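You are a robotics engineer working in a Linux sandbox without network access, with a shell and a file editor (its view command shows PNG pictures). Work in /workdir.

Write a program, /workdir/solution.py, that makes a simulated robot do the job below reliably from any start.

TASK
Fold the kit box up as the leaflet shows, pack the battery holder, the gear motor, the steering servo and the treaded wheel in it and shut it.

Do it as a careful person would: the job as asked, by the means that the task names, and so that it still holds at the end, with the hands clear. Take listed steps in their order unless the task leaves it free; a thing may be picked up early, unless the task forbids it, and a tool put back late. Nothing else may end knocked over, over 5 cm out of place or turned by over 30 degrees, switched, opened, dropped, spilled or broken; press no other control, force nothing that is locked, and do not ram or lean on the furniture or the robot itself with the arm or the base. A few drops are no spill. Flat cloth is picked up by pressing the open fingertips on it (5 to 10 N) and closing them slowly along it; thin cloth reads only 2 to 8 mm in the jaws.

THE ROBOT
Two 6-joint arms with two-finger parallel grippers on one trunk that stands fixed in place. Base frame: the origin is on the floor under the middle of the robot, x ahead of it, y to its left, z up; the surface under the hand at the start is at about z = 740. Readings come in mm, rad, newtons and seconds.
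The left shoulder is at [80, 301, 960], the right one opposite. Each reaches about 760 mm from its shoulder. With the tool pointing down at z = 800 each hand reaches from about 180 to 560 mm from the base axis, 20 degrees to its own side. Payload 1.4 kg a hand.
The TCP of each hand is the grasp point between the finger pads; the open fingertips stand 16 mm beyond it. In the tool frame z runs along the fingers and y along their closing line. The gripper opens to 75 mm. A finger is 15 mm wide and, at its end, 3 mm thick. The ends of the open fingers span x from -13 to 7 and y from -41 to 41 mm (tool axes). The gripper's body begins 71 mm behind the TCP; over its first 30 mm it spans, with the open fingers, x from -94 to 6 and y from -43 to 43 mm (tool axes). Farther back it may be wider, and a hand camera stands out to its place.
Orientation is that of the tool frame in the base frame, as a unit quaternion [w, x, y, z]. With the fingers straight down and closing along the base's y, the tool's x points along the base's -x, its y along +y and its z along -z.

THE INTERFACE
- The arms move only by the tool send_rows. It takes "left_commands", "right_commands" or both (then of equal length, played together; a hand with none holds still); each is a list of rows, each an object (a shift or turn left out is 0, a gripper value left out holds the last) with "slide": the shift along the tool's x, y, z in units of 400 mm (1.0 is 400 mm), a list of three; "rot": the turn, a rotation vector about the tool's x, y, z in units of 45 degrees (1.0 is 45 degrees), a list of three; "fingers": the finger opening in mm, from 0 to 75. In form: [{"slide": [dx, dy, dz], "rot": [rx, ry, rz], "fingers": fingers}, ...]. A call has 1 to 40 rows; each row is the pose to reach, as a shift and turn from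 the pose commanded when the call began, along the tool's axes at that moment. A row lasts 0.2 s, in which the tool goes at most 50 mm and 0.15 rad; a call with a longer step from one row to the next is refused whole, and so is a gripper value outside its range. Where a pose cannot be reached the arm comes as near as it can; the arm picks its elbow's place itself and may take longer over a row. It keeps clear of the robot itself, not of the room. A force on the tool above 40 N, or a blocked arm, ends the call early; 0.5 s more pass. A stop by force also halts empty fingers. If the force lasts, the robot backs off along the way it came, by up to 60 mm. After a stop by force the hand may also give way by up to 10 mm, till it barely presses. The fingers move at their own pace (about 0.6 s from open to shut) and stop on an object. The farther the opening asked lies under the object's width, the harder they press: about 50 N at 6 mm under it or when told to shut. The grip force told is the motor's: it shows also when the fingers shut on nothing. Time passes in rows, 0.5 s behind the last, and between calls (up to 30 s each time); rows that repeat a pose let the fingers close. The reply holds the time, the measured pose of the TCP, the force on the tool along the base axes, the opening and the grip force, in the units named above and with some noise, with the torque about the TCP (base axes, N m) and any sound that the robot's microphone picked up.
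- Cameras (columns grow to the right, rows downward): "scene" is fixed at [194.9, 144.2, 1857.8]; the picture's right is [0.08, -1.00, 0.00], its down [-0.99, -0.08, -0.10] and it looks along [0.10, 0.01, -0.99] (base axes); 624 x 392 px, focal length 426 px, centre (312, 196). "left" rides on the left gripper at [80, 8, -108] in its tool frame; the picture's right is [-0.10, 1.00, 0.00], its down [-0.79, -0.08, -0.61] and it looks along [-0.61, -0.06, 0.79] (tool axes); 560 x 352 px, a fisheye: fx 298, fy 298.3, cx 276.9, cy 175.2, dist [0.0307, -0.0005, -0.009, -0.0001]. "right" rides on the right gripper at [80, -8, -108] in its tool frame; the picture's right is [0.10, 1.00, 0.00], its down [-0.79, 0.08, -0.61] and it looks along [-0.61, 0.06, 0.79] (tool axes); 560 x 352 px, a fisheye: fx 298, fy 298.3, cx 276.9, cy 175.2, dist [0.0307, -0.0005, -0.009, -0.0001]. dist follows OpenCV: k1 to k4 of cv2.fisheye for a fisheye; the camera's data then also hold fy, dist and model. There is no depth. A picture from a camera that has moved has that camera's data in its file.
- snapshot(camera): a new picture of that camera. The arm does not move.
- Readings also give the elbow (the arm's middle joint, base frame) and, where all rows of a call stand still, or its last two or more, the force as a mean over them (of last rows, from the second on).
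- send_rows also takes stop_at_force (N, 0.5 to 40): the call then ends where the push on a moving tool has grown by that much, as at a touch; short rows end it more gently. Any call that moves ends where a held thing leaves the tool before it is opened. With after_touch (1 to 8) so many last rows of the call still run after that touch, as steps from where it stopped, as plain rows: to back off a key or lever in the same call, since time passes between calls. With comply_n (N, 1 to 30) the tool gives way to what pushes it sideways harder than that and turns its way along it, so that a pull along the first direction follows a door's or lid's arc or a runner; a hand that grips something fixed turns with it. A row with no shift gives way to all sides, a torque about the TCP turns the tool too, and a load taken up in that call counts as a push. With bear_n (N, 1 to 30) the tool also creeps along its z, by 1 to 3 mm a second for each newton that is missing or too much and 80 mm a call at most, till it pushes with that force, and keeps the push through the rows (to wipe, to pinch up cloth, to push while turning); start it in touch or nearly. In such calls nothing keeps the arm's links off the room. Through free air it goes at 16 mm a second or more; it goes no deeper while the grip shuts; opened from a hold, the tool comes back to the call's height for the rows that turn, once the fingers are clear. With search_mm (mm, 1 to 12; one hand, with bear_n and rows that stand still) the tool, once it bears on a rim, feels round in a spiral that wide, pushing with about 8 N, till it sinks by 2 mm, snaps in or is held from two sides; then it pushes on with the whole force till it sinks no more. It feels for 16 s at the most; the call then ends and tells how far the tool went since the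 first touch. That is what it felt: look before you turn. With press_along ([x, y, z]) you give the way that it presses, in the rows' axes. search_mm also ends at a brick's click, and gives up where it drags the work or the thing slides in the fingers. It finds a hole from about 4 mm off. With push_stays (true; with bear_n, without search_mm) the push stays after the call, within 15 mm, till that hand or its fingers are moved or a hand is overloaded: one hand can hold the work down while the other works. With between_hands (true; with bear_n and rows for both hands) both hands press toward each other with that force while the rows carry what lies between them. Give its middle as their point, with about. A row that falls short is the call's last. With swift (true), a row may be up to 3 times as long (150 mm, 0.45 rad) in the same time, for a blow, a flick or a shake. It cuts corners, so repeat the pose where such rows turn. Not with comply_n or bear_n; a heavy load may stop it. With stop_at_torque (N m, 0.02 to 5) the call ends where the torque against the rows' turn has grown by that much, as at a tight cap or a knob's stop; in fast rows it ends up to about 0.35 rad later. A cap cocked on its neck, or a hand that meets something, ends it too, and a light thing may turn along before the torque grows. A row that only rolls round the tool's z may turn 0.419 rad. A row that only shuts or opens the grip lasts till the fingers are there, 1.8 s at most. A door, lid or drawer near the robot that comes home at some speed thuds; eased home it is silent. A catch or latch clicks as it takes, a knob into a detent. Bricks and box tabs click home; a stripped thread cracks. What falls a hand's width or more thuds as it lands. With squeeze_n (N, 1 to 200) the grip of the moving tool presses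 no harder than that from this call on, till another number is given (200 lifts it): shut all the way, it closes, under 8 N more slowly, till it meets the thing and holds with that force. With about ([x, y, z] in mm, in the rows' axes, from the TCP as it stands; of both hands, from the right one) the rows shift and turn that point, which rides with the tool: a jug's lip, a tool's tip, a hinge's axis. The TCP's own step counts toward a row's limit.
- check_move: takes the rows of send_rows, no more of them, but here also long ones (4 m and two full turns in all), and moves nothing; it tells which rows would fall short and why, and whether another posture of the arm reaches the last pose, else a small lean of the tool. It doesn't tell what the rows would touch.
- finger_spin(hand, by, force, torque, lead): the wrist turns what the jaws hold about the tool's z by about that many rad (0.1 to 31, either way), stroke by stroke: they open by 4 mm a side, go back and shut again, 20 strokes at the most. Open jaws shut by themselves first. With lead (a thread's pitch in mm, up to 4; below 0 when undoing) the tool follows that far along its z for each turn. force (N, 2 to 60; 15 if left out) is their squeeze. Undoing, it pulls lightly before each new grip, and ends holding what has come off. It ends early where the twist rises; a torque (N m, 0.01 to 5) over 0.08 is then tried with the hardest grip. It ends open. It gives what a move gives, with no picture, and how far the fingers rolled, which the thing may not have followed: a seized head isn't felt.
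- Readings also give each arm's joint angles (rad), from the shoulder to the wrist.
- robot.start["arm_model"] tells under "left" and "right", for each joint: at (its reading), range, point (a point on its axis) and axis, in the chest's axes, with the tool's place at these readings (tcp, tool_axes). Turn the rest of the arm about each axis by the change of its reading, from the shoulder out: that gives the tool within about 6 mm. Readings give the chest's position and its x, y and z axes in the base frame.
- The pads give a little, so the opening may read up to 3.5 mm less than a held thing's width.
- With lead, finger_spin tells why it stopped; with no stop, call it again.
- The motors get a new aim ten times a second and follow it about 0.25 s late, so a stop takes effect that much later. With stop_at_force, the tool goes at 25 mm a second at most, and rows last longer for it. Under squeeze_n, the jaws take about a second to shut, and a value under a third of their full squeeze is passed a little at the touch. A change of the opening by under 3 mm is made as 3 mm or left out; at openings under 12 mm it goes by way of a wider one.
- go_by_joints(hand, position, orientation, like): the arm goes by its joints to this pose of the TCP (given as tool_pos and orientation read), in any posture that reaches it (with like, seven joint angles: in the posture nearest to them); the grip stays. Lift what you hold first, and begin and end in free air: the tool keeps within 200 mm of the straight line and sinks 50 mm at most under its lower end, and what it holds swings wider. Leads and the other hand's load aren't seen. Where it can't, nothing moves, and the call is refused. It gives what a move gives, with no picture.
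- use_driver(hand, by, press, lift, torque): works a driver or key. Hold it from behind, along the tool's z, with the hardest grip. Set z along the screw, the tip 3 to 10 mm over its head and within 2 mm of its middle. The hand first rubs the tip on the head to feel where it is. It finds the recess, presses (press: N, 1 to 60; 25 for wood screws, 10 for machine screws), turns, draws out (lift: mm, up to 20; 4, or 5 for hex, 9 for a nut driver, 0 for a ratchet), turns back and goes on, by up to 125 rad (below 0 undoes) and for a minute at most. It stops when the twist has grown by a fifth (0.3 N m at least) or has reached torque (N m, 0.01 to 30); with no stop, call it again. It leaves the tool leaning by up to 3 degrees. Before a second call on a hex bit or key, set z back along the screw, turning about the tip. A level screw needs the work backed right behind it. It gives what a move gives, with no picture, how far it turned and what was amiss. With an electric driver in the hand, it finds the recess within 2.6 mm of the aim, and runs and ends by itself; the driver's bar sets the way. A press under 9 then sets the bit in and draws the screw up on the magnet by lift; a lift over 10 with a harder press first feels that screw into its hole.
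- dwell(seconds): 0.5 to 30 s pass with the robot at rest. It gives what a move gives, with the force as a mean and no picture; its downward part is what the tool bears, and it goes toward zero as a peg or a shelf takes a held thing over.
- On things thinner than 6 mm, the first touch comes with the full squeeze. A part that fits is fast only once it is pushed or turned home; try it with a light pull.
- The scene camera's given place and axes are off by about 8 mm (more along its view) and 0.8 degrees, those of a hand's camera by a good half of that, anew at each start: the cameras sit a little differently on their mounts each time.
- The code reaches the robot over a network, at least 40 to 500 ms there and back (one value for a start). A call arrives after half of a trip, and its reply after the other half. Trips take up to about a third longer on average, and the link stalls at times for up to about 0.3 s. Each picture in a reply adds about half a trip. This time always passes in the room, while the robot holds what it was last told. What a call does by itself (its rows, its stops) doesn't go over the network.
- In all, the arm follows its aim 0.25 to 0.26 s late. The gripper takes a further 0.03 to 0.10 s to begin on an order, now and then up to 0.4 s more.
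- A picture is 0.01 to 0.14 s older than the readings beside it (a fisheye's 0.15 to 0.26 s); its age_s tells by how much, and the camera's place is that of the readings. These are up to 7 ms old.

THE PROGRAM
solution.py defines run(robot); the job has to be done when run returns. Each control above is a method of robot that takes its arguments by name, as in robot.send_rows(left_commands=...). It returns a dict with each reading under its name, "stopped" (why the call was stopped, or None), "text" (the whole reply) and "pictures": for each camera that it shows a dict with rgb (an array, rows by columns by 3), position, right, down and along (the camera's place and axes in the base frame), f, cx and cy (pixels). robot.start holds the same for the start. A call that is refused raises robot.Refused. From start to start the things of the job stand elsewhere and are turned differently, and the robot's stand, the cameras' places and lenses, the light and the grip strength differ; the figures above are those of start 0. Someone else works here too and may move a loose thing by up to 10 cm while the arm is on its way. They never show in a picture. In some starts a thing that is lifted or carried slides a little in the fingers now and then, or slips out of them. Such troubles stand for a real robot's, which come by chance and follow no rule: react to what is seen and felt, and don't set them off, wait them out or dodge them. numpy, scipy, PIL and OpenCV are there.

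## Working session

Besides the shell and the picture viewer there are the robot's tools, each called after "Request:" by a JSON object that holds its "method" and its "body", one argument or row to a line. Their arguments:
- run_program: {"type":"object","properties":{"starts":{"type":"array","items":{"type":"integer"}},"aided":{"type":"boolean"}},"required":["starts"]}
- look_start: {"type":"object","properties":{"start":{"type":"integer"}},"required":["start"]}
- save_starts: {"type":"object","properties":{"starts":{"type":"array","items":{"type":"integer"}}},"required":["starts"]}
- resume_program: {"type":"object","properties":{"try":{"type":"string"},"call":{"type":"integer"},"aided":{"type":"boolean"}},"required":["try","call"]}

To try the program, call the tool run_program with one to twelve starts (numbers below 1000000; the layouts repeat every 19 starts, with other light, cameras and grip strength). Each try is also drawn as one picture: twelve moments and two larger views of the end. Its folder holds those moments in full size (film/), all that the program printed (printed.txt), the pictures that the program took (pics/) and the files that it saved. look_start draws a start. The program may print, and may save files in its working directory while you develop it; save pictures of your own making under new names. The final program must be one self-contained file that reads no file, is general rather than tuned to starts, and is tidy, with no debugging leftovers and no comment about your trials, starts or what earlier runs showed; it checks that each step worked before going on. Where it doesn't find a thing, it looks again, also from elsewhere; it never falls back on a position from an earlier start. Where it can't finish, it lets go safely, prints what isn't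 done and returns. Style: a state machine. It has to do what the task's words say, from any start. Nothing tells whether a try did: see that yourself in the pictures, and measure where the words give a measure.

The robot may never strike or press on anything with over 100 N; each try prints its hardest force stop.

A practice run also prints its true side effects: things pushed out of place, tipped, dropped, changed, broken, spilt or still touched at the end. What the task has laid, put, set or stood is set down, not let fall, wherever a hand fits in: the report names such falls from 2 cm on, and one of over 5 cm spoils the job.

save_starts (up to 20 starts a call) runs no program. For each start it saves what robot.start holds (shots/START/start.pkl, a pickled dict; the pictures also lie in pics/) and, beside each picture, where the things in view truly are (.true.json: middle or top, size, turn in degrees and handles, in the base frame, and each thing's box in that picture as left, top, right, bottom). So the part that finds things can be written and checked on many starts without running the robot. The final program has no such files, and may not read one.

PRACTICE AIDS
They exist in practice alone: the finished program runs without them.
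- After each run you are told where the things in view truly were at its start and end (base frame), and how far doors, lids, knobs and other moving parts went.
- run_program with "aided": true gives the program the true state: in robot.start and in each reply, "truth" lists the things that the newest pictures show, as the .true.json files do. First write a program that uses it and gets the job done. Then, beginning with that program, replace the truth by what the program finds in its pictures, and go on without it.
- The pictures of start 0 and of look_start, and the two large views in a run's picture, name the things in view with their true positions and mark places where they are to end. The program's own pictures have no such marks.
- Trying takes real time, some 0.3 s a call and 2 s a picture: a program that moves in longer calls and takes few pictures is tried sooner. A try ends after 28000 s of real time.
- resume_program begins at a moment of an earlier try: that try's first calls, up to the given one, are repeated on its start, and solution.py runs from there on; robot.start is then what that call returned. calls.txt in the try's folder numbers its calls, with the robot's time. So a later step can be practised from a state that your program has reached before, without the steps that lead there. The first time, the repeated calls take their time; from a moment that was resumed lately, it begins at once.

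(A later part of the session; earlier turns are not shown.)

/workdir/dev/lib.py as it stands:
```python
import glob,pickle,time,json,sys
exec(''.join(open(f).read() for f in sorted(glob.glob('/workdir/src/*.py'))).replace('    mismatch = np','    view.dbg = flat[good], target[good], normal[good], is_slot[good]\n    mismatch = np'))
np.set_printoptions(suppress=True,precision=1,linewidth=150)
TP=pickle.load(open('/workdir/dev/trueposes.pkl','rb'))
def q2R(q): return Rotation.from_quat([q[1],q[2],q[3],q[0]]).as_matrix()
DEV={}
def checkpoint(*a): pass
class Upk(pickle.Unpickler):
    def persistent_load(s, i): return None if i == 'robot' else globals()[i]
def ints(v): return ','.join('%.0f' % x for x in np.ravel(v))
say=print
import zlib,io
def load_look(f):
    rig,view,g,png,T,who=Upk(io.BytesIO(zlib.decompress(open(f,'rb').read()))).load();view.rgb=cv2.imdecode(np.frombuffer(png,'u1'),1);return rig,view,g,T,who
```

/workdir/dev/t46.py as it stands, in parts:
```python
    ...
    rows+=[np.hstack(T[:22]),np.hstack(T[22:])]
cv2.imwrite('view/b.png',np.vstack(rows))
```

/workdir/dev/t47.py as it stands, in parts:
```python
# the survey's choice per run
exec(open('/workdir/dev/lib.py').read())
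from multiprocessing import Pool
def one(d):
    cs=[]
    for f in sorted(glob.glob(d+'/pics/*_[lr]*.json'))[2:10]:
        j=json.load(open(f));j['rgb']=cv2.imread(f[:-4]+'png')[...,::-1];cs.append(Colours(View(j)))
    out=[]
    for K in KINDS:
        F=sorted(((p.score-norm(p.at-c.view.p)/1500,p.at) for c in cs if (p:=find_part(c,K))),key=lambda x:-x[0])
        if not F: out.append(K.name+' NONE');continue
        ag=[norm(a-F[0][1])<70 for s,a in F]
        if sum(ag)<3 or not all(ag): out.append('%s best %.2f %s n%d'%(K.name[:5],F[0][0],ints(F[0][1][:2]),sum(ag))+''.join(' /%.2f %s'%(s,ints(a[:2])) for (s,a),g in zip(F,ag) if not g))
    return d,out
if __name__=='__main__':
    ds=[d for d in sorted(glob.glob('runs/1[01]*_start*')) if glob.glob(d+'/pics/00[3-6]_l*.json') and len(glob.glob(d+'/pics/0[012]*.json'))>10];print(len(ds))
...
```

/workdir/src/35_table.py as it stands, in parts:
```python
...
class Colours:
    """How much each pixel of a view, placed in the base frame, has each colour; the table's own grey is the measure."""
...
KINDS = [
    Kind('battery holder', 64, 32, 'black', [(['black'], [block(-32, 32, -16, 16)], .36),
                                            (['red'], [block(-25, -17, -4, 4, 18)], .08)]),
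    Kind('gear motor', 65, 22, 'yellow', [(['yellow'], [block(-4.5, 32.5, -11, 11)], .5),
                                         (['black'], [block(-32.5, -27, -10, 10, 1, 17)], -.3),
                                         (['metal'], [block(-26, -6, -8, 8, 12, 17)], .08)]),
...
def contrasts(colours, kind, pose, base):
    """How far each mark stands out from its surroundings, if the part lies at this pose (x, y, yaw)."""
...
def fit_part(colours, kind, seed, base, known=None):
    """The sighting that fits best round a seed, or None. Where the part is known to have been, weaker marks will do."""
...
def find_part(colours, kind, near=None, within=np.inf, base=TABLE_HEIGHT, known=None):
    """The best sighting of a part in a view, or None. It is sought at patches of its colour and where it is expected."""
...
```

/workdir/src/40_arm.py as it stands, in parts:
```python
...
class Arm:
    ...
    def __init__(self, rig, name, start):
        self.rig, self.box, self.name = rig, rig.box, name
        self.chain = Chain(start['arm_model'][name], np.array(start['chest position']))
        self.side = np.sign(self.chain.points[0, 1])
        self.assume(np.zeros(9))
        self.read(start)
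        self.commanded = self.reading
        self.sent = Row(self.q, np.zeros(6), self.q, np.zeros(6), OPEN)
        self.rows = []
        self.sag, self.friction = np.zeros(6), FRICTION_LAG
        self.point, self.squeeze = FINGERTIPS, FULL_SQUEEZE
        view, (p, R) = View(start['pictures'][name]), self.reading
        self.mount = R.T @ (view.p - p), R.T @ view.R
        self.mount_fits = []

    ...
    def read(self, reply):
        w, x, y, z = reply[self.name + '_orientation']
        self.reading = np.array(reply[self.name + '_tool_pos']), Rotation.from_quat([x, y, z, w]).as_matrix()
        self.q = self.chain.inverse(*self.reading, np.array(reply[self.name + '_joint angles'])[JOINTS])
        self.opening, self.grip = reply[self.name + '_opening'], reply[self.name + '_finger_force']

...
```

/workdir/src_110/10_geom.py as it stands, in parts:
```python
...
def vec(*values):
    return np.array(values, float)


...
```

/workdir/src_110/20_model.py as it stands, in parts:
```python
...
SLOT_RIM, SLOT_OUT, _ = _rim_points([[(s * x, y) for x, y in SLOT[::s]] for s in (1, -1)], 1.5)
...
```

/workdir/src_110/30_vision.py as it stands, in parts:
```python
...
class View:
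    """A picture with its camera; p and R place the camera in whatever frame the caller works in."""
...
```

Request:
{"method": "run_program", "body": {
  "starts": [118,121,123,124,126,127,129,130,131,132]
}}

```text
start 118: the program ran to its end; ended at 1083 s after 440 calls; force stops 0; side effects: none; picture: runs/113_start118/film.png
truly, at the start (base frame, mm): kit box middle [373.0, -151.0, 741.0], turned -11.0 degrees; battery holder middle [637.0, -412.0, 749.0], turned 123.0 degrees; kit box inside top [373.0, -150.0, 743.0], turned -11.0 degrees; gear motor middle [601.0, -103.0, 749.0], turned 98.0 degrees; steering servo middle [600.0, 260.0, 749.0], turned 34.0 degrees; treaded wheel middle [394.0, -480.0, 749.0], turned -176.0 degrees; kit box inner wall middle [342.0, -308.0, 741.0], turned to 0.0 degrees (shut 90.0, open 0.0); kit box wall top middle [347.0, -282.0, 741.0], turned to -0.0 degrees (shut 90.0, open 0.0); kit box front wall middle [352.0, -255.0, 741.0], turned to -0.0 degrees (shut 90.0, open 0.0); kit box right front ear middle [461.0, -278.0, 741.0], turned to -0.0 degrees (shut 90.0, open 0.0); kit box left front ear middle [244.0, -235.0, 741.0], turned to -0.0 degrees (shut 90.0, open 0.0); kit box right side middle [481.0, -172.0, 741.0], turned to 0.0 degrees (shut 90.0, open 0.0); kit box left side middle [264.0, -130.0, 741.0], turned to 0.0 degrees (shut 90.0, open 0.0); kit box lid flap middle [431.0, 145.0, 741.0], turned to 0.0 degrees (shut 90.0, open 0.0); kit box left lid wing middle [314.0, 73.0, 741.0], turned to 0.0 degrees (shut 90.0, open 0.0); kit box back wall middle [393.0, -47.0, 741.0], turned to -0.0 degrees (shut 90.0, open 0.0)
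truly, at the end (base frame, mm): kit box inside top [396.0, -108.0, 743.0], turned 6.0 degrees; steering servo middle [349.0, -78.0, 752.0], turned 7.0 degrees; kit box wall top middle [404.0, -188.0, 790.0], turned to 80.0 degrees (shut 90.0, open 0.0); kit box front wall middle [405.0, -191.0, 766.0], turned to 89.5 degrees (shut 90.0, open 0.0); kit box left side middle [310.0, -119.0, 766.0], turned to 89.7 degrees (shut 90.0, open 0.0); kit box lid flap middle [403.0, -179.0, 763.0], turned to 84.7 degrees (shut 90.0, open 0.0); kit box left lid wing middle [318.0, -113.0, 768.0], turned to 101.8 degrees (shut 90.0, open 0.0); kit box lid middle [395.0, -103.0, 786.0], turned to 94.9 degrees (shut 90.0, open 0.0); kit box right side middle [482.0, -100.0, 766.0], turned to 89.7 degrees (shut 90.0, open 0.0); kit box back wall middle [387.0, -27.0, 766.0], turned to 87.6 degrees (shut 90.0, open 0.0)
truly, parts that move: kit box inner wall turns from 90 (shut) to 0 (open) degrees: 0 at the start, -0.1 to 113.9 on the way, 99.2 at the end; kit box wall top turns from 90 (shut) to 0 (open) degrees: -0 at the start, -0 to 100.3 on the way, 80 at the end; kit box front wall turns from 90 (shut) to 0 (open) degrees: -0 at the start, -0.1 to 90.8 on the way, 89.5 at the end; kit box right front ear turns from 90 (shut) to 0 (open) degrees: -0 at the start, -55.7 to 161.9 on the way, 89.6 at the end; kit box left front ear turns from 90 (shut) to 0 (open) degrees: -0 at the start, -47.8 to 165.3 on the way, 89.6 at the end; kit box right side turns from 90 (shut) to 0 (open) degrees: 0 at the start, 0 to 154.1 on the way, 89.7 at the end; kit box left side turns from 90 (shut) to 0 (open) degrees: 0 at the start, 0 to 154.2 on the way, 89.7 at the end; kit box lid flap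 turns from 90 (shut) to 0 (open) degrees: 0 at the start, 0 to 114.9 on the way, 84.7 at the end
Trouble while packing the parts: the gear motor is not where it was.
The box is folded, packed and shut.

start 121: the program ran to its end; ended at 1278 s after 530 calls; force stops 0; side effects: none; picture: runs/113_start121/film.png
truly, at the start (base frame, mm): kit box middle [386.0, -74.0, 741.0], turned 17.0 degrees; battery holder middle [578.0, -62.0, 749.0], turned -168.0 degrees; kit box inside top [386.0, -72.0, 743.0], turned 17.0 degrees; gear motor middle [306.0, 424.0, 749.0], turned 121.0 degrees; steering servo middle [638.0, 294.0, 749.0], turned -3.0 degrees; treaded wheel middle [590.0, -221.0, 749.0], turned 167.0 degrees; kit box left side middle [280.0, -105.0, 741.0], turned to 0.0 degrees (shut 90.0, open 0.0); kit box left front ear middle [311.0, -208.0, 741.0], turned to -0.0 degrees (shut 90.0, open 0.0); kit box front wall middle [417.0, -175.0, 741.0], turned to -0.0 degrees (shut 90.0, open 0.0); kit box left back ear middle [251.0, -4.0, 741.0], turned to 0.0 degrees (shut 90.0, open 0.0); kit box wall top middle [424.0, -201.0, 741.0], turned to -0.0 degrees (shut 90.0, open 0.0); kit box back wall middle [356.0, 28.0, 741.0], turned to -0.0 degrees (shut 90.0, open 0.0); kit box inner wall middle [432.0, -227.0, 741.0], turned to 0.0 degrees (shut 90.0, open 0.0); kit box lid flap middle [300.0, 216.0, 741.0], turned to 0.0 degrees (shut 90.0, open 0.0); kit box lid middle [328.0, 124.0, 741.0], turned to 0.0 degrees (shut 90.0, open 0.0); kit box right side middle [493.0, -42.0, 741.0], turned to 0.0 degrees (shut 90.0, open 0.0)
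truly, at the end (base frame, mm): kit box inside top [384.0, -100.0, 743.0], turned 6.0 degrees; steering servo middle [348.0, -68.0, 752.0], turned 6.0 degrees; treaded wheel middle [419.0, -127.0, 752.0], turned 167.0 degrees; kit box wall top middle [393.0, -179.0, 790.0], turned to 79.9 degrees (shut 90.0, open 0.0); kit box front wall middle [393.0, -183.0, 766.0], turned to 89.5 degrees (shut 90.0, open 0.0); kit box lid flap middle [392.0, -171.0, 763.0], turned to 84.8 degrees (shut 90.0, open 0.0); kit box left side middle [298.0, -111.0, 766.0], turned to 89.7 degrees (shut 90.0, open 0.0); kit box left lid wing middle [306.0, -105.0, 768.0], turned to 101.7 degrees (shut 90.0, open 0.0); kit box lid middle [384.0, -94.0, 786.0], turned to 94.9 degrees (shut 90.0, open 0.0); kit box right side middle [470.0, -92.0, 766.0], turned to 89.7 degrees (shut 90.0, open 0.0); kit box back wall middle [375.0, -19.0, 766.0], turned to 87.6 degrees (shut 90.0, open 0.0)
truly, parts that move: kit box left side turns from 90 (shut) to 0 (open) degrees: 0 at the start, 0 to 152.3 on the way, 89.7 at the end; kit box left front ear turns from 90 (shut) to 0 (open) degrees: -0 at the start, -50 to 166.1 on the way, 89.6 at the end; kit box front wall turns from 90 (shut) to 0 (open) degrees: -0 at the start, -0.1 to 90.9 on the way, 89.5 at the end; kit box left back ear turns from 90 (shut) to 0 (open) degrees: 0 at the start, -49.9 to 163.4 on the way, 89.7 at the end; kit box wall top turns from 90 (shut) to 0 (open) degrees: -0 at the start, -0 to 97.8 on the way, 79.9 at the end; kit box back wall turns from 90 (shut) to 0 (open) degrees: -0 at the start, -5.4 to 90.6 on the way, 87.6 at the end; kit box inner wall turns from 90 (shut) to 0 (open) degrees: 0 at the start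, -0.1 to 112.7 on the way, 99.1 at the end; kit box lid flap turns from 90 (shut) to 0 (open) degrees: 0 at the start, 0 to 121.3 on the way, 84.8 at the end
Trouble while packing the parts: the battery holder is not held well.
The box is folded, packed and shut.

start 123: the program ran to its end; ended at 1442 s after 540 calls; force stops 0; side effects: none; picture: runs/113_start123/film.png
truly, at the start (base frame, mm): kit box middle [418.0, -112.0, 742.0], turned 1.0 degrees; battery holder middle [367.0, -378.0, 749.0], turned 114.0 degrees; kit box inside top [418.0, -110.0, 743.0], turned 1.0 degrees; gear motor middle [481.0, 283.0, 749.0], turned 23.0 degrees; steering servo middle [623.0, 207.0, 749.0], turned 88.0 degrees; treaded wheel middle [544.0, -383.0, 749.0], turned -37.0 degrees; kit box left lid wing middle [314.0, 96.0, 741.0], turned to 0.0 degrees (shut 90.0, open 0.0); kit box left back ear middle [306.0, -9.0, 742.0], turned to -0.0 degrees (shut 90.0, open 0.0); kit box lid middle [415.0, 94.0, 741.0], turned to 0.1 degrees (shut 90.0, open 0.0); kit box back wall middle [416.0, -6.0, 742.0], turned to -0.1 degrees (shut 90.0, open 0.0); kit box lid flap middle [413.0, 190.0, 741.0], turned to -0.0 degrees (shut 90.0, open 0.0); kit box left side middle [308.0, -114.0, 742.0], turned to -0.0 degrees (shut 90.0, open 0.0); kit box right lid wing middle [515.0, 99.0, 741.0], turned to 0.0 degrees (shut 90.0, open 0.0); kit box right back ear middle [527.0, -5.0, 742.0], turned to -0.0 degrees (shut 90.0, open 0.0); kit box right side middle [529.0, -110.0, 742.0], turned to -0.0 degrees (shut 90.0, open 0.0); kit box left front ear middle [310.0, -221.0, 742.0], turned to 0.0 degrees (shut 90.0, open 0.0)
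truly, at the end (base frame, mm): kit box inside top [391.0, -94.0, 743.0], turned 2.0 degrees; steering servo middle [350.0, -62.0, 752.0], turned -177.0 degrees; kit box wall top middle [394.0, -174.0, 790.0], turned to 80.0 degrees (shut 90.0, open 0.0); kit box front wall middle [394.0, -178.0, 766.0], turned to 89.5 degrees (shut 90.0, open 0.0); kit box lid flap middle [394.0, -166.0, 763.0], turned to 84.8 degrees (shut 90.0, open 0.0); kit box left side middle [304.0, -100.0, 766.0], turned to 89.7 degrees (shut 90.0, open 0.0); kit box left lid wing middle [313.0, -95.0, 768.0], turned to 101.8 degrees (shut 90.0, open 0.0); kit box lid middle [391.0, -89.0, 786.0], turned to 94.9 degrees (shut 90.0, open 0.0); kit box right lid wing middle [469.0, -88.0, 768.0], turned to 101.8 degrees (shut 90.0, open 0.0); kit box right side middle [477.0, -92.0, 766.0], turned to 89.7 degrees (shut 90.0, open 0.0); kit box back wall middle [387.0, -13.0, 766.0], turned to 87.6 degrees (shut 90.0, open 0.0)
truly, parts that move: kit box left lid wing turns from 90 (shut) to 0 (open) degrees: 0 at the start, 0 to 172 on the way, 101.8 at the end; kit box left back ear turns from 90 (shut) to 0 (open) degrees: -0 at the start, -62.2 to 164.4 on the way, 89.9 at the end; kit box lid turns from 90 (shut) to 0 (open) degrees: 0.1 at the start, -0.3 to 94.9 on the way, 94.9 at the end; kit box back wall turns from 90 (shut) to 0 (open) degrees: -0.1 at the start, -5 to 90.6 on the way, 87.6 at the end; kit box lid flap turns from 90 (shut) to 0 (open) degrees: -0 at the start, -0 to 111.5 on the way, 84.8 at the end; kit box left side turns from 90 (shut) to 0 (open) degrees: -0 at the start, -0 to 156.4 on the way, 89.7 at the end; kit box right lid wing turns from 90 (shut) to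 0 (open) degrees: 0 at the start, 0 to 172 on the way, 101.8 at the end; kit box right back ear turns from 90 (shut) to 0 (open) degrees: -0 at the start, -53 to 161.6 on the way, 89.8 at the end
Trouble while folding the sides up: the steering servo is not held well.
Trouble while packing the parts: the battery holder does not show in the box.
The box is folded, packed and shut.

start 124: the program ran to its end; ended at 1182 s after 465 calls; force stops 0; side effects: none; picture: runs/113_start124/film.png
truly, at the start (base frame, mm): kit box middle [446.0, 37.0, 741.0], turned -24.0 degrees; battery holder middle [640.0, -201.0, 749.0], turned 88.0 degrees; kit box inside top [446.0, 39.0, 743.0], turned -24.0 degrees; gear motor middle [403.0, 413.0, 749.0], turned 2.0 degrees; steering servo middle [606.0, 405.0, 749.0], turned -2.0 degrees; treaded wheel middle [363.0, -279.0, 749.0], turned 70.0 degrees; kit box left back ear middle [387.0, 178.0, 741.0], turned to 0.0 degrees (shut 90.0, open 0.0); kit box inner wall middle [381.0, -109.0, 741.0], turned to 0.0 degrees (shut 90.0, open 0.0); kit box wall top middle [392.0, -85.0, 741.0], turned to -0.0 degrees (shut 90.0, open 0.0); kit box left front ear middle [301.0, -17.0, 741.0], turned to -0.0 degrees (shut 90.0, open 0.0); kit box front wall middle [403.0, -60.0, 741.0], turned to -0.0 degrees (shut 90.0, open 0.0); kit box left lid wing middle [438.0, 269.0, 741.0], turned to 0.0 degrees (shut 90.0, open 0.0); kit box left side middle [344.0, 82.0, 741.0], turned to 0.0 degrees (shut 90.0, open 0.0); kit box back wall middle [488.0, 134.0, 741.0], turned to -0.0 degrees (shut 90.0, open 0.0); kit box right front ear middle [503.0, -106.0, 741.0], turned to -0.0 degrees (shut 90.0, open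 0.0); kit box lid middle [529.0, 226.0, 741.0], turned to 0.0 degrees (shut 90.0, open 0.0)
truly, at the end (base frame, mm): kit box middle [390.0, -110.0, 741.0], turned 1.0 degrees; kit box inside top [390.0, -108.0, 743.0], turned 1.0 degrees; steering servo middle [350.0, -70.0, 752.0], turned 1.0 degrees; kit box wall top middle [391.0, -188.0, 790.0], turned to 80.7 degrees (shut 90.0, open 0.0); kit box front wall middle [391.0, -191.0, 766.0], turned to 89.5 degrees (shut 90.0, open 0.0); kit box inner wall middle [391.0, -184.0, 767.0], turned to 98.4 degrees (shut 90.0, open 0.0); kit box lid flap middle [391.0, -180.0, 763.0], turned to 84.8 degrees (shut 90.0, open 0.0); kit box left side middle [303.0, -111.0, 766.0], turned to 89.7 degrees (shut 90.0, open 0.0); kit box left lid wing middle [312.0, -106.0, 768.0], turned to 101.4 degrees (shut 90.0, open 0.0); kit box lid middle [390.0, -103.0, 786.0], turned to 94.9 degrees (shut 90.0, open 0.0); kit box right side middle [477.0, -108.0, 766.0], turned to 89.7 degrees (shut 90.0, open 0.0); kit box back wall middle [389.0, -27.0, 766.0], turned to 87.6 degrees (shut 90.0, open 0.0)
truly, parts that move: kit box left back ear turns from 90 (shut) to 0 (open) degrees: 0 at the start, -39.5 to 163.9 on the way, 89.8 at the end; kit box inner wall turns from 90 (shut) to 0 (open) degrees: 0 at the start, -0.1 to 117 on the way, 98.4 at the end; kit box wall top turns from 90 (shut) to 0 (open) degrees: -0 at the start, -0 to 103.4 on the way, 80.7 at the end; kit box left front ear turns from 90 (shut) to 0 (open) degrees: -0 at the start, -39 to 165.3 on the way, 89.6 at the end; kit box front wall turns from 90 (shut) to 0 (open) degrees: -0 at the start, -0.1 to 90.4 on the way, 89.5 at the end; kit box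 left lid wing turns from 90 (shut) to 0 (open) degrees: 0 at the start, 0 to 172 on the way, 101.4 at the end; kit box left side turns from 90 (shut) to 0 (open) degrees: 0 at the start, 0 to 151.6 on the way, 89.7 at the end; kit box back wall turns from 90 (shut) to 0 (open) degrees: -0 at the start, -5.4 to 90.6 on the way, 87.6 at the end
Trouble while folding the sides up: a move was cut short.
The box is folded, packed and shut.

start 126: the program ran to its end; ended at 1118 s after 462 calls; force stops 0; side effects: none; picture: runs/113_start126/film.png
truly, at the start (base frame, mm): kit box middle [337.0, -42.0, 741.0], turned 18.0 degrees; battery holder middle [459.0, -412.0, 749.0], turned 19.0 degrees; kit box inside top [336.0, -41.0, 743.0], turned 18.0 degrees; gear motor middle [417.0, 288.0, 749.0], turned 4.0 degrees; steering servo middle [457.0, 182.0, 749.0], turned 153.0 degrees; treaded wheel middle [284.0, -417.0, 749.0], turned 36.0 degrees; kit box back wall middle [304.0, 58.0, 741.0], turned to -0.0 degrees (shut 90.0, open 0.0); kit box left back ear middle [199.0, 24.0, 741.0], turned to 0.0 degrees (shut 90.0, open 0.0); kit box lid middle [273.0, 154.0, 741.0], turned to -0.0 degrees (shut 90.0, open 0.0); kit box left lid wing middle [176.0, 126.0, 741.0], turned to 0.0 degrees (shut 90.0, open 0.0); kit box left side middle [232.0, -76.0, 741.0], turned to 0.0 degrees (shut 90.0, open 0.0); kit box left front ear middle [265.0, -179.0, 741.0], turned to -0.0 degrees (shut 90.0, open 0.0); kit box right back ear middle [409.0, 92.0, 741.0], turned to 0.0 degrees (shut 90.0, open 0.0); kit box front wall middle [370.0, -143.0, 741.0], turned to -0.0 degrees (shut 90.0, open 0.0); kit box wall top middle [378.0, -169.0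, 741.0], turned to -0.0 degrees (shut 90.0, open 0.0); kit box inner wall middle [386.0, -194.0, 741.0], turned to 0.0 degrees (shut 90.0, open 0.0)
truly, at the end (base frame, mm): kit box inside top [393.0, -103.0, 743.0], turned 4.0 degrees; steering servo middle [352.0, -73.0, 752.0], turned -174.0 degrees; kit box wall top middle [398.0, -183.0, 790.0], turned to 80.3 degrees (shut 90.0, open 0.0); kit box front wall middle [399.0, -187.0, 766.0], turned to 89.5 degrees (shut 90.0, open 0.0); kit box lid flap middle [398.0, -175.0, 763.0], turned to 84.8 degrees (shut 90.0, open 0.0); kit box left side middle [306.0, -111.0, 766.0], turned to 89.7 degrees (shut 90.0, open 0.0); kit box left lid wing middle [314.0, -106.0, 768.0], turned to 101.7 degrees (shut 90.0, open 0.0); kit box lid middle [392.0, -98.0, 786.0], turned to 94.9 degrees (shut 90.0, open 0.0); kit box right lid wing middle [470.0, -95.0, 768.0], turned to 101.6 degrees (shut 90.0, open 0.0); kit box right side middle [479.0, -99.0, 766.0], turned to 89.7 degrees (shut 90.0, open 0.0); kit box back wall middle [387.0, -23.0, 766.0], turned to 87.6 degrees (shut 90.0, open 0.0)
truly, parts that move: kit box back wall turns from 90 (shut) to 0 (open) degrees: -0 at the start, -3.4 to 90.6 on the way, 87.6 at the end; kit box left back ear turns from 90 (shut) to 0 (open) degrees: 0 at the start, -72.5 to 165.4 on the way, 89.8 at the end; kit box lid turns from 90 (shut) to 0 (open) degrees: -0 at the start, -0.3 to 94.9 on the way, 94.9 at the end; kit box left lid wing turns from 90 (shut) to 0 (open) degrees: 0 at the start, 0 to 172 on the way, 101.7 at the end; kit box left side turns from 90 (shut) to 0 (open) degrees: 0 at the start, 0 to 159.3 on the way, 89.7 at the end; kit box left front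 ear turns from 90 (shut) to 0 (open) degrees: -0 at the start, -72.5 to 166.2 on the way, 89.6 at the end; kit box right back ear turns from 90 (shut) to 0 (open) degrees: 0 at the start, -59.5 to 161.3 on the way, 89.8 at the end; kit box front wall turns from 90 (shut) to 0 (open) degrees: -0 at the start, -0.1 to 90.8 on the way, 89.5 at the end
Trouble while folding the sides up: the steering servo is not where it was.
Trouble while packing the parts: the battery holder does not show in the box.
The box is folded, packed and shut.

start 127: the program ran to its end; ended at 1205 s after 510 calls; force stops 0; side effects: none; picture: runs/113_start127/film.png
truly, at the start (base frame, mm): kit box middle [306.0, -70.0, 741.0], turned 5.0 degrees; battery holder middle [505.0, -280.0, 749.0], turned 95.0 degrees; kit box inside top [306.0, -68.0, 743.0], turned 5.0 degrees; gear motor middle [423.0, 422.0, 749.0], turned 116.0 degrees; steering servo middle [307.0, 381.0, 749.0], turned 22.0 degrees; treaded wheel middle [506.0, -183.0, 749.0], turned -101.0 degrees; kit box front wall middle [315.0, -175.0, 741.0], turned to -0.0 degrees (shut 90.0, open 0.0); kit box wall top middle [318.0, -203.0, 741.0], turned to -0.0 degrees (shut 90.0, open 0.0); kit box inner wall middle [320.0, -230.0, 741.0], turned to 0.0 degrees (shut 90.0, open 0.0); kit box left side middle [196.0, -79.0, 741.0], turned to 0.0 degrees (shut 90.0, open 0.0); kit box left front ear middle [205.0, -186.0, 741.0], turned to -0.0 degrees (shut 90.0, open 0.0); kit box right side middle [417.0, -61.0, 741.0], turned to 0.0 degrees (shut 90.0, open 0.0); kit box right front ear middle [426.0, -168.0, 741.0], turned to -0.0 degrees (shut 90.0, open 0.0); kit box back wall middle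 [298.0, 35.0, 741.0], turned to -0.0 degrees (shut 90.0, open 0.0); kit box lid middle [289.0, 136.0, 741.0], turned to 0.0 degrees (shut 90.0, open 0.0); kit box left back ear middle [188.0, 26.0, 741.0], turned to 0.0 degrees (shut 90.0, open 0.0)
truly, at the end (base frame, mm): kit box inside top [390.0, -104.0, 743.0], turned 4.0 degrees; steering servo middle [352.0, -69.0, 752.0], turned 4.0 degrees; kit box wall top middle [396.0, -184.0, 790.0], turned to 80.6 degrees (shut 90.0, open 0.0); kit box front wall middle [396.0, -187.0, 766.0], turned to 89.5 degrees (shut 90.0, open 0.0); kit box lid flap middle [395.0, -175.0, 763.0], turned to 84.7 degrees (shut 90.0, open 0.0); kit box left side middle [304.0, -111.0, 766.0], turned to 89.7 degrees (shut 90.0, open 0.0); kit box left lid wing middle [312.0, -106.0, 768.0], turned to 101.9 degrees (shut 90.0, open 0.0); kit box lid middle [390.0, -98.0, 786.0], turned to 94.9 degrees (shut 90.0, open 0.0); kit box right lid wing middle [468.0, -95.0, 768.0], turned to 101.4 degrees (shut 90.0, open 0.0); kit box right side middle [477.0, -99.0, 766.0], turned to 89.7 degrees (shut 90.0, open 0.0); kit box back wall middle [385.0, -23.0, 766.0], turned to 87.6 degrees (shut 90.0, open 0.0)
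truly, parts that move: kit box front wall turns from 90 (shut) to 0 (open) degrees: -0 at the start, -0.1 to 90.6 on the way, 89.5 at the end; kit box wall top turns from 90 (shut) to 0 (open) degrees: -0 at the start, -0 to 98 on the way, 80.6 at the end; kit box inner wall turns from 90 (shut) to 0 (open) degrees: 0 at the start, -0.1 to 113.9 on the way, 98.6 at the end; kit box left side turns from 90 (shut) to 0 (open) degrees: 0 at the start, 0 to 155.9 on the way, 89.7 at the end; kit box left front ear turns from 90 (shut) to 0 (open) degrees: -0 at the start, -53.2 to 164.6 on the way, 89.6 at the end; kit box right side turns from 90 (shut) to 0 (open) degrees: 0 at the start, 0 to 154.9 on the way, 89.7 at the end; kit box right front ear turns from 90 (shut) to 0 (open) degrees: -0 at the start, -59.1 to 164 on the way, 89.6 at the end; kit box back wall turns from 90 (shut) to 0 (open) degrees: -0 at the start, -5.4 to 90.6 on the way, 87.6 at the end
Trouble while packing the parts: the battery holder does not show in the box.
The box is folded, packed and shut.

start 129: the program ran to its end; ended at 1409 s after 564 calls; force stops 0; side effects: none; picture: runs/113_start129/film.png
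truly, at the start (base frame, mm): kit box middle [433.0, -92.0, 741.0], turned 1.0 degrees; battery holder middle [367.0, -353.0, 749.0], turned 80.0 degrees; kit box inside top [433.0, -90.0, 743.0], turned 1.0 degrees; gear motor middle [383.0, 347.0, 749.0], turned 145.0 degrees; steering servo middle [647.0, 94.0, 749.0], turned 30.0 degrees; treaded wheel middle [714.0, -365.0, 749.0], turned 68.0 degrees; kit box left front ear middle [324.0, -201.0, 741.0], turned to -0.0 degrees (shut 90.0, open 0.0); kit box wall top middle [435.0, -225.0, 741.0], turned to -0.0 degrees (shut 90.0, open 0.0); kit box front wall middle [435.0, -197.0, 741.0], turned to -0.0 degrees (shut 90.0, open 0.0); kit box inner wall middle [436.0, -252.0, 741.0], turned to 0.0 degrees (shut 90.0, open 0.0); kit box left side middle [322.0, -94.0, 741.0], turned to 0.0 degrees (shut 90.0, open 0.0); kit box right front ear middle [545.0, -197.0, 741.0], turned to -0.0 degrees (shut 90.0, open 0.0); kit box left back ear middle [321.0, 12.0, 741.0], turned to 0.0 degrees (shut 90.0, open 0.0); kit box lid flap middle [428.0, 210.0, 741.0], turned to 0.0 degrees (shut 90.0, open 0.0); kit box right side middle [544.0, -90.0, 741.0], turned to 0.0 degrees (shut 90.0, open 0.0); kit box back wall middle [431.0, 14.0, 741.0], turned to -0.0 degrees (shut 90.0, open 0.0)
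truly, at the end (base frame, mm): kit box inside top [388.0, -103.0, 743.0], turned 4.0 degrees; steering servo middle [350.0, -70.0, 752.0], turned 2.0 degrees; treaded wheel middle [352.0, -137.0, 752.0], turned 73.0 degrees; kit box wall top middle [394.0, -183.0, 790.0], turned to 79.9 degrees (shut 90.0, open 0.0); kit box front wall middle [394.0, -186.0, 766.0], turned to 89.5 degrees (shut 90.0, open 0.0); kit box inner wall middle [394.0, -179.0, 767.0], turned to 99.2 degrees (shut 90.0, open 0.0); kit box lid flap middle [393.0, -175.0, 763.0], turned to 84.7 degrees (shut 90.0, open 0.0); kit box left side middle [302.0, -111.0, 766.0], turned to 89.7 degrees (shut 90.0, open 0.0); kit box left lid wing middle [310.0, -106.0, 768.0], turned to 101.7 degrees (shut 90.0, open 0.0); kit box lid middle [388.0, -98.0, 786.0], turned to 94.9 degrees (shut 90.0, open 0.0); kit box right lid wing middle [466.0, -95.0, 768.0], turned to 101.8 degrees (shut 90.0, open 0.0); kit box right side middle [475.0, -99.0, 766.0], turned to 89.7 degrees (shut 90.0, open 0.0); kit box back wall middle [383.0, -22.0, 766.0], turned to 87.6 degrees (shut 90.0, open 0.0); kit box right back ear middle [442.0, -22.0, 766.0], turned to 89.7 degrees (shut 90.0, open 0.0)
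truly, parts that move: kit box left front ear turns from 90 (shut) to 0 (open) degrees: -0 at the start, -68.7 to 166 on the way, 89.6 at the end; kit box wall top turns from 90 (shut) to 0 (open) degrees: -0 at the start, -0 to 104.3 on the way, 79.9 at the end; kit box front wall turns from 90 (shut) to 0 (open) degrees: -0 at the start, -0.1 to 90.8 on the way, 89.5 at the end; kit box inner wall turns from 90 (shut) to 0 (open) degrees: 0 at the start, -1.6 to 114.1 on the way, 99.2 at the end; kit box left side turns from 90 (shut) to 0 (open) degrees: 0 at the start, 0 to 157.9 on the way, 89.7 at the end; kit box right front ear turns from 90 (shut) to 0 (open) degrees: -0 at the start, -46.9 to 162.2 on the way, 89.6 at the end; kit box left back ear turns from 90 (shut) to 0 (open) degrees: 0 at the start, -68.7 to 165.9 on the way, 89.8 at the end; kit box lid flap turns from 90 (shut) to 0 (open) degrees: 0 at the start, 0 to 111 on the way, 84.7 at the end
Trouble while folding the sides up: a move was cut short.
Trouble while folding the sides up: a move was cut short.
Trouble while packing the parts: the battery holder does not show in the box.
The box is folded, packed and shut.

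start 130: the program ran to its end; ended at 1168 s after 424 calls; force stops 0; side effects: none; picture: runs/113_start130/film.png
truly, at the start (base frame, mm): kit box middle [412.0, -56.0, 741.0], turned -3.0 degrees; battery holder middle [567.0, -41.0, 751.0], turned -25.0 degrees; kit box inside top [412.0, -55.0, 743.0], turned -3.0 degrees; gear motor middle [350.0, 334.0, 749.0], turned -133.0 degrees; steering servo middle [577.0, 83.0, 749.0], turned 57.0 degrees; treaded wheel middle [495.0, -430.0, 749.0], turned 10.0 degrees; kit box left front ear middle [295.0, -157.0, 741.0], turned to -0.0 degrees (shut 90.0, open 0.0); kit box inner wall middle [402.0, -216.0, 742.0], turned to -0.0 degrees (shut 90.0, open 0.0); kit box wall top middle [404.0, -189.0, 742.0], turned to -0.0 degrees (shut 90.0, open 0.0); kit box front wall middle [405.0, -162.0, 742.0], turned to -0.0 degrees (shut 90.0, open 0.0); kit box left side middle [301.0, -50.0, 741.0], turned to 0.0 degrees (shut 90.0, open 0.0); kit box left lid wing middle [324.0, 159.0, 741.0], turned to 0.0 degrees (shut 90.0, open 0.0); kit box right front ear middle [516.0, -170.0, 742.0], turned to 0.0 degrees (shut 90.0, open 0.0); kit box left back ear middle [308.0, 55.0, 741.0], turned to 0.0 degrees (shut 90.0, open 0.0); kit box lid middle [424.0, 150.0, 741.0], turned to -0.0 degrees (shut 90.0, open 0.0); kit box back wall middle [418.0, 49.0, 741.0], turned to 0.0 degrees (shut 90.0, open 0.0)
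truly, at the end (base frame, mm): kit box inside top [392.0, -105.0, 743.0], turned 4.0 degrees; gear motor middle [363.0, -144.0, 752.0], turned -177.0 degrees; kit box wall top middle [397.0, -185.0, 790.0], turned to 79.9 degrees (shut 90.0, open 0.0); kit box front wall middle [397.0, -189.0, 766.0], turned to 89.5 degrees (shut 90.0, open 0.0); kit box lid flap middle [396.0, -177.0, 763.0], turned to 84.7 degrees (shut 90.0, open 0.0); kit box left side middle [305.0, -112.0, 766.0], turned to 89.7 degrees (shut 90.0, open 0.0); kit box left lid wing middle [313.0, -107.0, 768.0], turned to 101.9 degrees (shut 90.0, open 0.0); kit box lid middle [391.0, -100.0, 786.0], turned to 94.9 degrees (shut 90.0, open 0.0); kit box right side middle [478.0, -101.0, 766.0], turned to 89.7 degrees (shut 90.0, open 0.0); kit box back wall middle [387.0, -24.0, 766.0], turned to 87.6 degrees (shut 90.0, open 0.0)
truly, parts that move: kit box left front ear turns from 90 (shut) to 0 (open) degrees: -0 at the start, -44.5 to 166.4 on the way, 89.6 at the end; kit box inner wall turns from 90 (shut) to 0 (open) degrees: -0 at the start, -0.9 to 116.1 on the way, 99.3 at the end; kit box wall top turns from 90 (shut) to 0 (open) degrees: -0 at the start, -0 to 101.5 on the way, 79.9 at the end; kit box front wall turns from 90 (shut) to 0 (open) degrees: -0 at the start, -0.1 to 90.8 on the way, 89.5 at the end; kit box left side turns from 90 (shut) to 0 (open) degrees: 0 at the start, 0 to 153.2 on the way, 89.7 at the end; kit box left lid wing turns from 90 (shut) to 0 (open) degrees: 0 at the start, 0 to 172 on the way, 101.9 at the end; kit box right front ear turns from 90 (shut) to 0 (open) degrees: 0 at the start, -55.6 to 161.6 on the way, 89.6 at the end; kit box left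 back ear turns from 90 (shut) to 0 (open) degrees: 0 at the start, -44.9 to 164.2 on the way, 89.8 at the end
The box is folded, packed and shut.

start 131: the program ran to its end; ended at 1356 s after 511 calls; force stops 0; side effects: none; picture: runs/113_start131/film.png
truly, at the start (base frame, mm): kit box middle [401.0, 50.0, 741.0], turned -3.0 degrees; battery holder middle [462.0, -311.0, 749.0], turned 110.0 degrees; kit box inside top [401.0, 52.0, 743.0], turned -3.0 degrees; gear motor middle [498.0, 188.0, 752.0], turned 62.0 degrees; steering servo middle [234.0, 377.0, 749.0], turned -71.0 degrees; treaded wheel middle [510.0, -88.0, 752.0], turned 166.0 degrees; kit box back wall middle [407.0, 155.0, 741.0], turned to -0.0 degrees (shut 90.0, open 0.0); kit box left front ear middle [284.0, -51.0, 742.0], turned to -0.0 degrees (shut 90.0, open 0.0); kit box inner wall middle [392.0, -110.0, 742.0], turned to -0.0 degrees (shut 90.0, open 0.0); kit box wall top middle [393.0, -83.0, 742.0], turned to -0.0 degrees (shut 90.0, open 0.0); kit box lid middle [412.0, 256.0, 741.0], turned to 0.0 degrees (shut 90.0, open 0.0); kit box left back ear middle [296.0, 161.0, 741.0], turned to 0.0 degrees (shut 90.0, open 0.0); kit box front wall middle [395.0, -56.0, 742.0], turned to -0.0 degrees (shut 90.0, open 0.0); kit box left lid wing middle [312.0, 265.0, 741.0], turned to 0.0 degrees (shut 90.0, open 0.0); kit box right back ear middle [517.0, 149.0, 741.0], turned to 0.0 degrees (shut 90.0, open 0.0); kit box right lid wing middle [513.0, 253.0, 741.0], turned to 0.0 degrees (shut 90.0, open 0.0)
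truly, at the end (base frame, mm): kit box middle [396.0, -120.0, 741.0], turned 3.0 degrees; kit box inside top [395.0, -118.0, 743.0], turned 3.0 degrees; steering servo middle [354.0, -83.0, 752.0], turned 3.0 degrees; kit box wall top middle [400.0, -198.0, 790.0], turned to 79.8 degrees (shut 90.0, open 0.0); kit box front wall middle [400.0, -202.0, 766.0], turned to 89.5 degrees (shut 90.0, open 0.0); kit box inner wall middle [400.0, -195.0, 767.0], turned to 99.3 degrees (shut 90.0, open 0.0); kit box lid flap middle [400.0, -190.0, 763.0], turned to 84.8 degrees (shut 90.0, open 0.0); kit box left side middle [309.0, -125.0, 766.0], turned to 89.7 degrees (shut 90.0, open 0.0); kit box left lid wing middle [317.0, -120.0, 768.0], turned to 101.5 degrees (shut 90.0, open 0.0); kit box lid middle [395.0, -113.0, 786.0], turned to 94.9 degrees (shut 90.0, open 0.0); kit box right side middle [482.0, -115.0, 766.0], turned to 89.7 degrees (shut 90.0, open 0.0); kit box back wall middle [391.0, -37.0, 766.0], turned to 87.6 degrees (shut 90.0, open 0.0)
truly, parts that move: kit box back wall turns from 90 (shut) to 0 (open) degrees: -0 at the start, -5.5 to 90.6 on the way, 87.6 at the end; kit box left front ear turns from 90 (shut) to 0 (open) degrees: -0 at the start, -38.1 to 166.4 on the way, 89.6 at the end; kit box inner wall turns from 90 (shut) to 0 (open) degrees: -0 at the start, -0 to 112.5 on the way, 99.3 at the end; kit box wall top turns from 90 (shut) to 0 (open) degrees: -0 at the start, -0 to 97.8 on the way, 79.8 at the end; kit box lid turns from 90 (shut) to 0 (open) degrees: 0 at the start, -0.7 to 94.9 on the way, 94.9 at the end; kit box left back ear turns from 90 (shut) to 0 (open) degrees: 0 at the start, -38.6 to 164.2 on the way, 89.8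 at the end; kit box front wall turns from 90 (shut) to 0 (open) degrees: -0 at the start, -0.1 to 90.9 on the way, 89.5 at the end; kit box left lid wing turns from 90 (shut) to 0 (open) degrees: 0 at the start, 0 to 172 on the way, 101.5 at the end
Trouble while packing the parts: the battery holder does not show in the box.
The box is folded, packed and shut.

start 132: the program ran to its end; ended at 1231 s after 476 calls; force stops 0; side effects: none; picture: runs/113_start132/film.png
truly, at the start (base frame, mm): kit box middle [513.0, 57.0, 741.0], turned 15.0 degrees; battery holder middle [694.0, -358.0, 749.0], turned 42.0 degrees; kit box inside top [513.0, 59.0, 743.0], turned 15.0 degrees; gear motor middle [471.0, 307.0, 752.0], turned 48.0 degrees; steering servo middle [614.0, 319.0, 749.0], turned 90.0 degrees; treaded wheel middle [297.0, -175.0, 749.0], turned 145.0 degrees; kit box left lid wing middle [361.0, 233.0, 741.0], turned to 0.0 degrees (shut 90.0, open 0.0); kit box left back ear middle [379.0, 129.0, 741.0], turned to 0.0 degrees (shut 90.0, open 0.0); kit box lid middle [459.0, 256.0, 741.0], turned to 0.0 degrees (shut 90.0, open 0.0); kit box back wall middle [486.0, 159.0, 741.0], turned to -0.0 degrees (shut 90.0, open 0.0); kit box lid flap middle [434.0, 349.0, 741.0], turned to 0.0 degrees (shut 90.0, open 0.0); kit box left side middle [406.0, 28.0, 741.0], turned to -0.0 degrees (shut 90.0, open 0.0); kit box right lid wing middle [555.0, 285.0, 741.0], turned to 0.0 degrees (shut 90.0, open 0.0); kit box right back ear middle [592.0, 187.0, 741.0], turned to 0.0 degrees (shut 90.0, open 0.0); kit box left front ear middle [435.0, -76.0, 741.0], turned to -0.0 degrees (shut 90.0, open 0.0); kit box right side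 middle [620.0, 86.0, 741.0], turned to 0.0 degrees (shut 90.0, open 0.0)
truly, at the end (base frame, mm): kit box middle [385.0, -112.0, 741.0], turned 4.0 degrees; kit box inside top [385.0, -111.0, 743.0], turned 4.0 degrees; steering servo middle [348.0, -79.0, 752.0], turned 4.0 degrees; kit box wall top middle [391.0, -191.0, 790.0], turned to 80.6 degrees (shut 90.0, open 0.0); kit box front wall middle [391.0, -194.0, 766.0], turned to 89.5 degrees (shut 90.0, open 0.0); kit box inner wall middle [390.0, -187.0, 767.0], turned to 98.5 degrees (shut 90.0, open 0.0); kit box lid flap middle [390.0, -182.0, 763.0], turned to 84.8 degrees (shut 90.0, open 0.0); kit box left side middle [299.0, -118.0, 766.0], turned to 89.7 degrees (shut 90.0, open 0.0); kit box left lid wing middle [307.0, -113.0, 768.0], turned to 101.9 degrees (shut 90.0, open 0.0); kit box lid middle [385.0, -105.0, 786.0], turned to 94.9 degrees (shut 90.0, open 0.0); kit box right side middle [472.0, -106.0, 766.0], turned to 89.7 degrees (shut 90.0, open 0.0); kit box back wall middle [379.0, -30.0, 766.0], turned to 87.6 degrees (shut 90.0, open 0.0)
truly, parts that move: kit box left lid wing turns from 90 (shut) to 0 (open) degrees: 0 at the start, 0 to 172 on the way, 101.9 at the end; kit box left back ear turns from 90 (shut) to 0 (open) degrees: 0 at the start, -41.7 to 164.4 on the way, 89.8 at the end; kit box lid turns from 90 (shut) to 0 (open) degrees: 0 at the start, -0.4 to 94.9 on the way, 94.9 at the end; kit box back wall turns from 90 (shut) to 0 (open) degrees: -0 at the start, -5.6 to 90.6 on the way, 87.6 at the end; kit box lid flap turns from 90 (shut) to 0 (open) degrees: 0 at the start, 0 to 107.8 on the way, 84.8 at the end; kit box left side turns from 90 (shut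) to 0 (open) degrees: -0 at the start, -0 to 152.2 on the way, 89.7 at the end; kit box right lid wing turns from 90 (shut) to 0 (open) degrees: 0 at the start, 0 to 172 on the way, 102 at the end; kit box right back ear turns from 90 (shut) to 0 (open) degrees: 0 at the start, -60.8 to 160.2 on the way, 89.8 at the end
Trouble while packing the parts: the battery holder does not show in the box.
The box is folded, packed and shut.
```

```bash
cd /workdir && export OMP_NUM_THREADS=1 OPENBLAS_NUM_THREADS=1 && cat > dev/t48.py <<'E'
# t48.py runglob: the looks into the box (crops), one row per run
exec(open('/workdir/dev/lib.py').read())
def looks(d):
    out=[]
    for f in sorted(glob.glob(d+'/pics/*_[lr]*.json')):
        j=json.load(open(f));out.append((f,np.array(j['position']),np.array(j['along'])))
    n=len(out)
    return [f for i,(f,p,a) in enumerate(out) if i>n*.45 and abs(p[0]-295)<28 and abs(p[1]+125)<40 and abs(p[2]-1012)<18 and abs(a[0]-.61)<.1]
if __name__=='__main__':
    rows=[]
    for d in sorted(glob.glob(sys.argv[1])):
        T=[]
        for f in looks(d)[-int(sys.argv[2]):]:
            im=cv2.imread(f[:-4]+'png')[::-1,::-1][130:330,150:400];im=cv2.resize(im,(125,100),interpolation=cv2.INTER_AREA)
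            cv2.putText(im,d[-3:]+' '+f.split('/')[-1][:3],(0,10),0,.35,(0,255,255));T.append(im)
        rows.append(np.hstack([np.zeros((100,125,3),'u1')]*(int(sys.argv[2])-len(T))+T))
    cv2.imwrite('view/b.png',np.vstack(rows))
E
python3 dev/t48.py 'runs/113_*' 9
```

```text
(no output)
```

View /workdir/view/b.png

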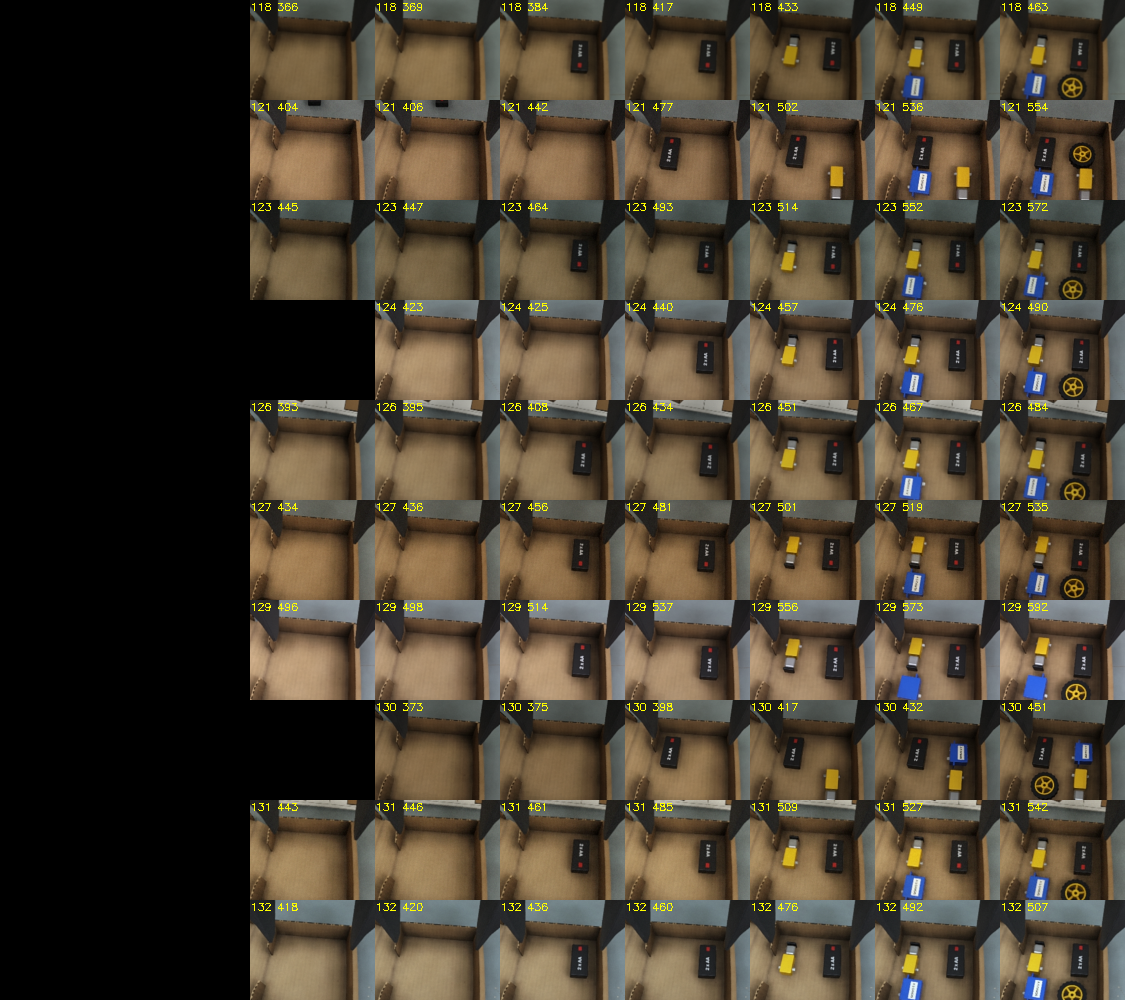

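```bash
cd /workdir && export OMP_NUM_THREADS=1 OPENBLAS_NUM_THREADS=1 && cat > /tmp/t.py <<'E'
exec(open('/workdir/dev/lib.py').read())
rows=[]
for s,n in (123,464),(126,408),(127,456),(129,514),(131,461),(132,436),(124,440):
    f='runs/113_start%d/pics/%d_right.json'%(s,n)
    j=json.load(open(f));im=cv2.imread(f[:-4]+'png');j['rgb']=im[...,::-1];v=View(j);c=Colours(v)
    p=find_part(c,KINDS[0],vec(390,-100,740),150,743)
    q=max(filter(None,(fit_part(c,KINDS[0],vec(x,y,743),743) for x in (390,420,450) for y in (-120,-150,-180))),key=lambda p:p.score,default=None)
    print(s,p and ints(p.at),q and (ints(q.at),q.yaw,ints(100*contrasts(c,KINDS[0],vec(*q.at[:2],q.yaw),743))))
    m=cv2.cvtColor((c.maps['black']*255).astype('u1'),cv2.COLOR_GRAY2BGR)
    rows.append(np.vstack([cv2.resize(x[::-1,::-1][110:350,200:440],(170,170)) for x in (im,m)]))
cv2.imwrite('view/b.png',np.hstack(rows))
E
python3 /tmp/t.py
```

```text
123 None ('419,-134,743', np.float64(359.25), '61,88')
126 None ('422,-134,743', np.float64(190.0), '64,83')
127 415,-147,743 ('414,-148,743', np.float64(3.5), '72,87')
129 None None
131 432,-144,743 ('432,-144,743', np.float64(3.25), '79,84')
132 None ('420,-134,743', np.float64(186.25), '80,86')
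124 432,-136,743 ('432,-136,743', np.float64(181.75), '81,87')
```

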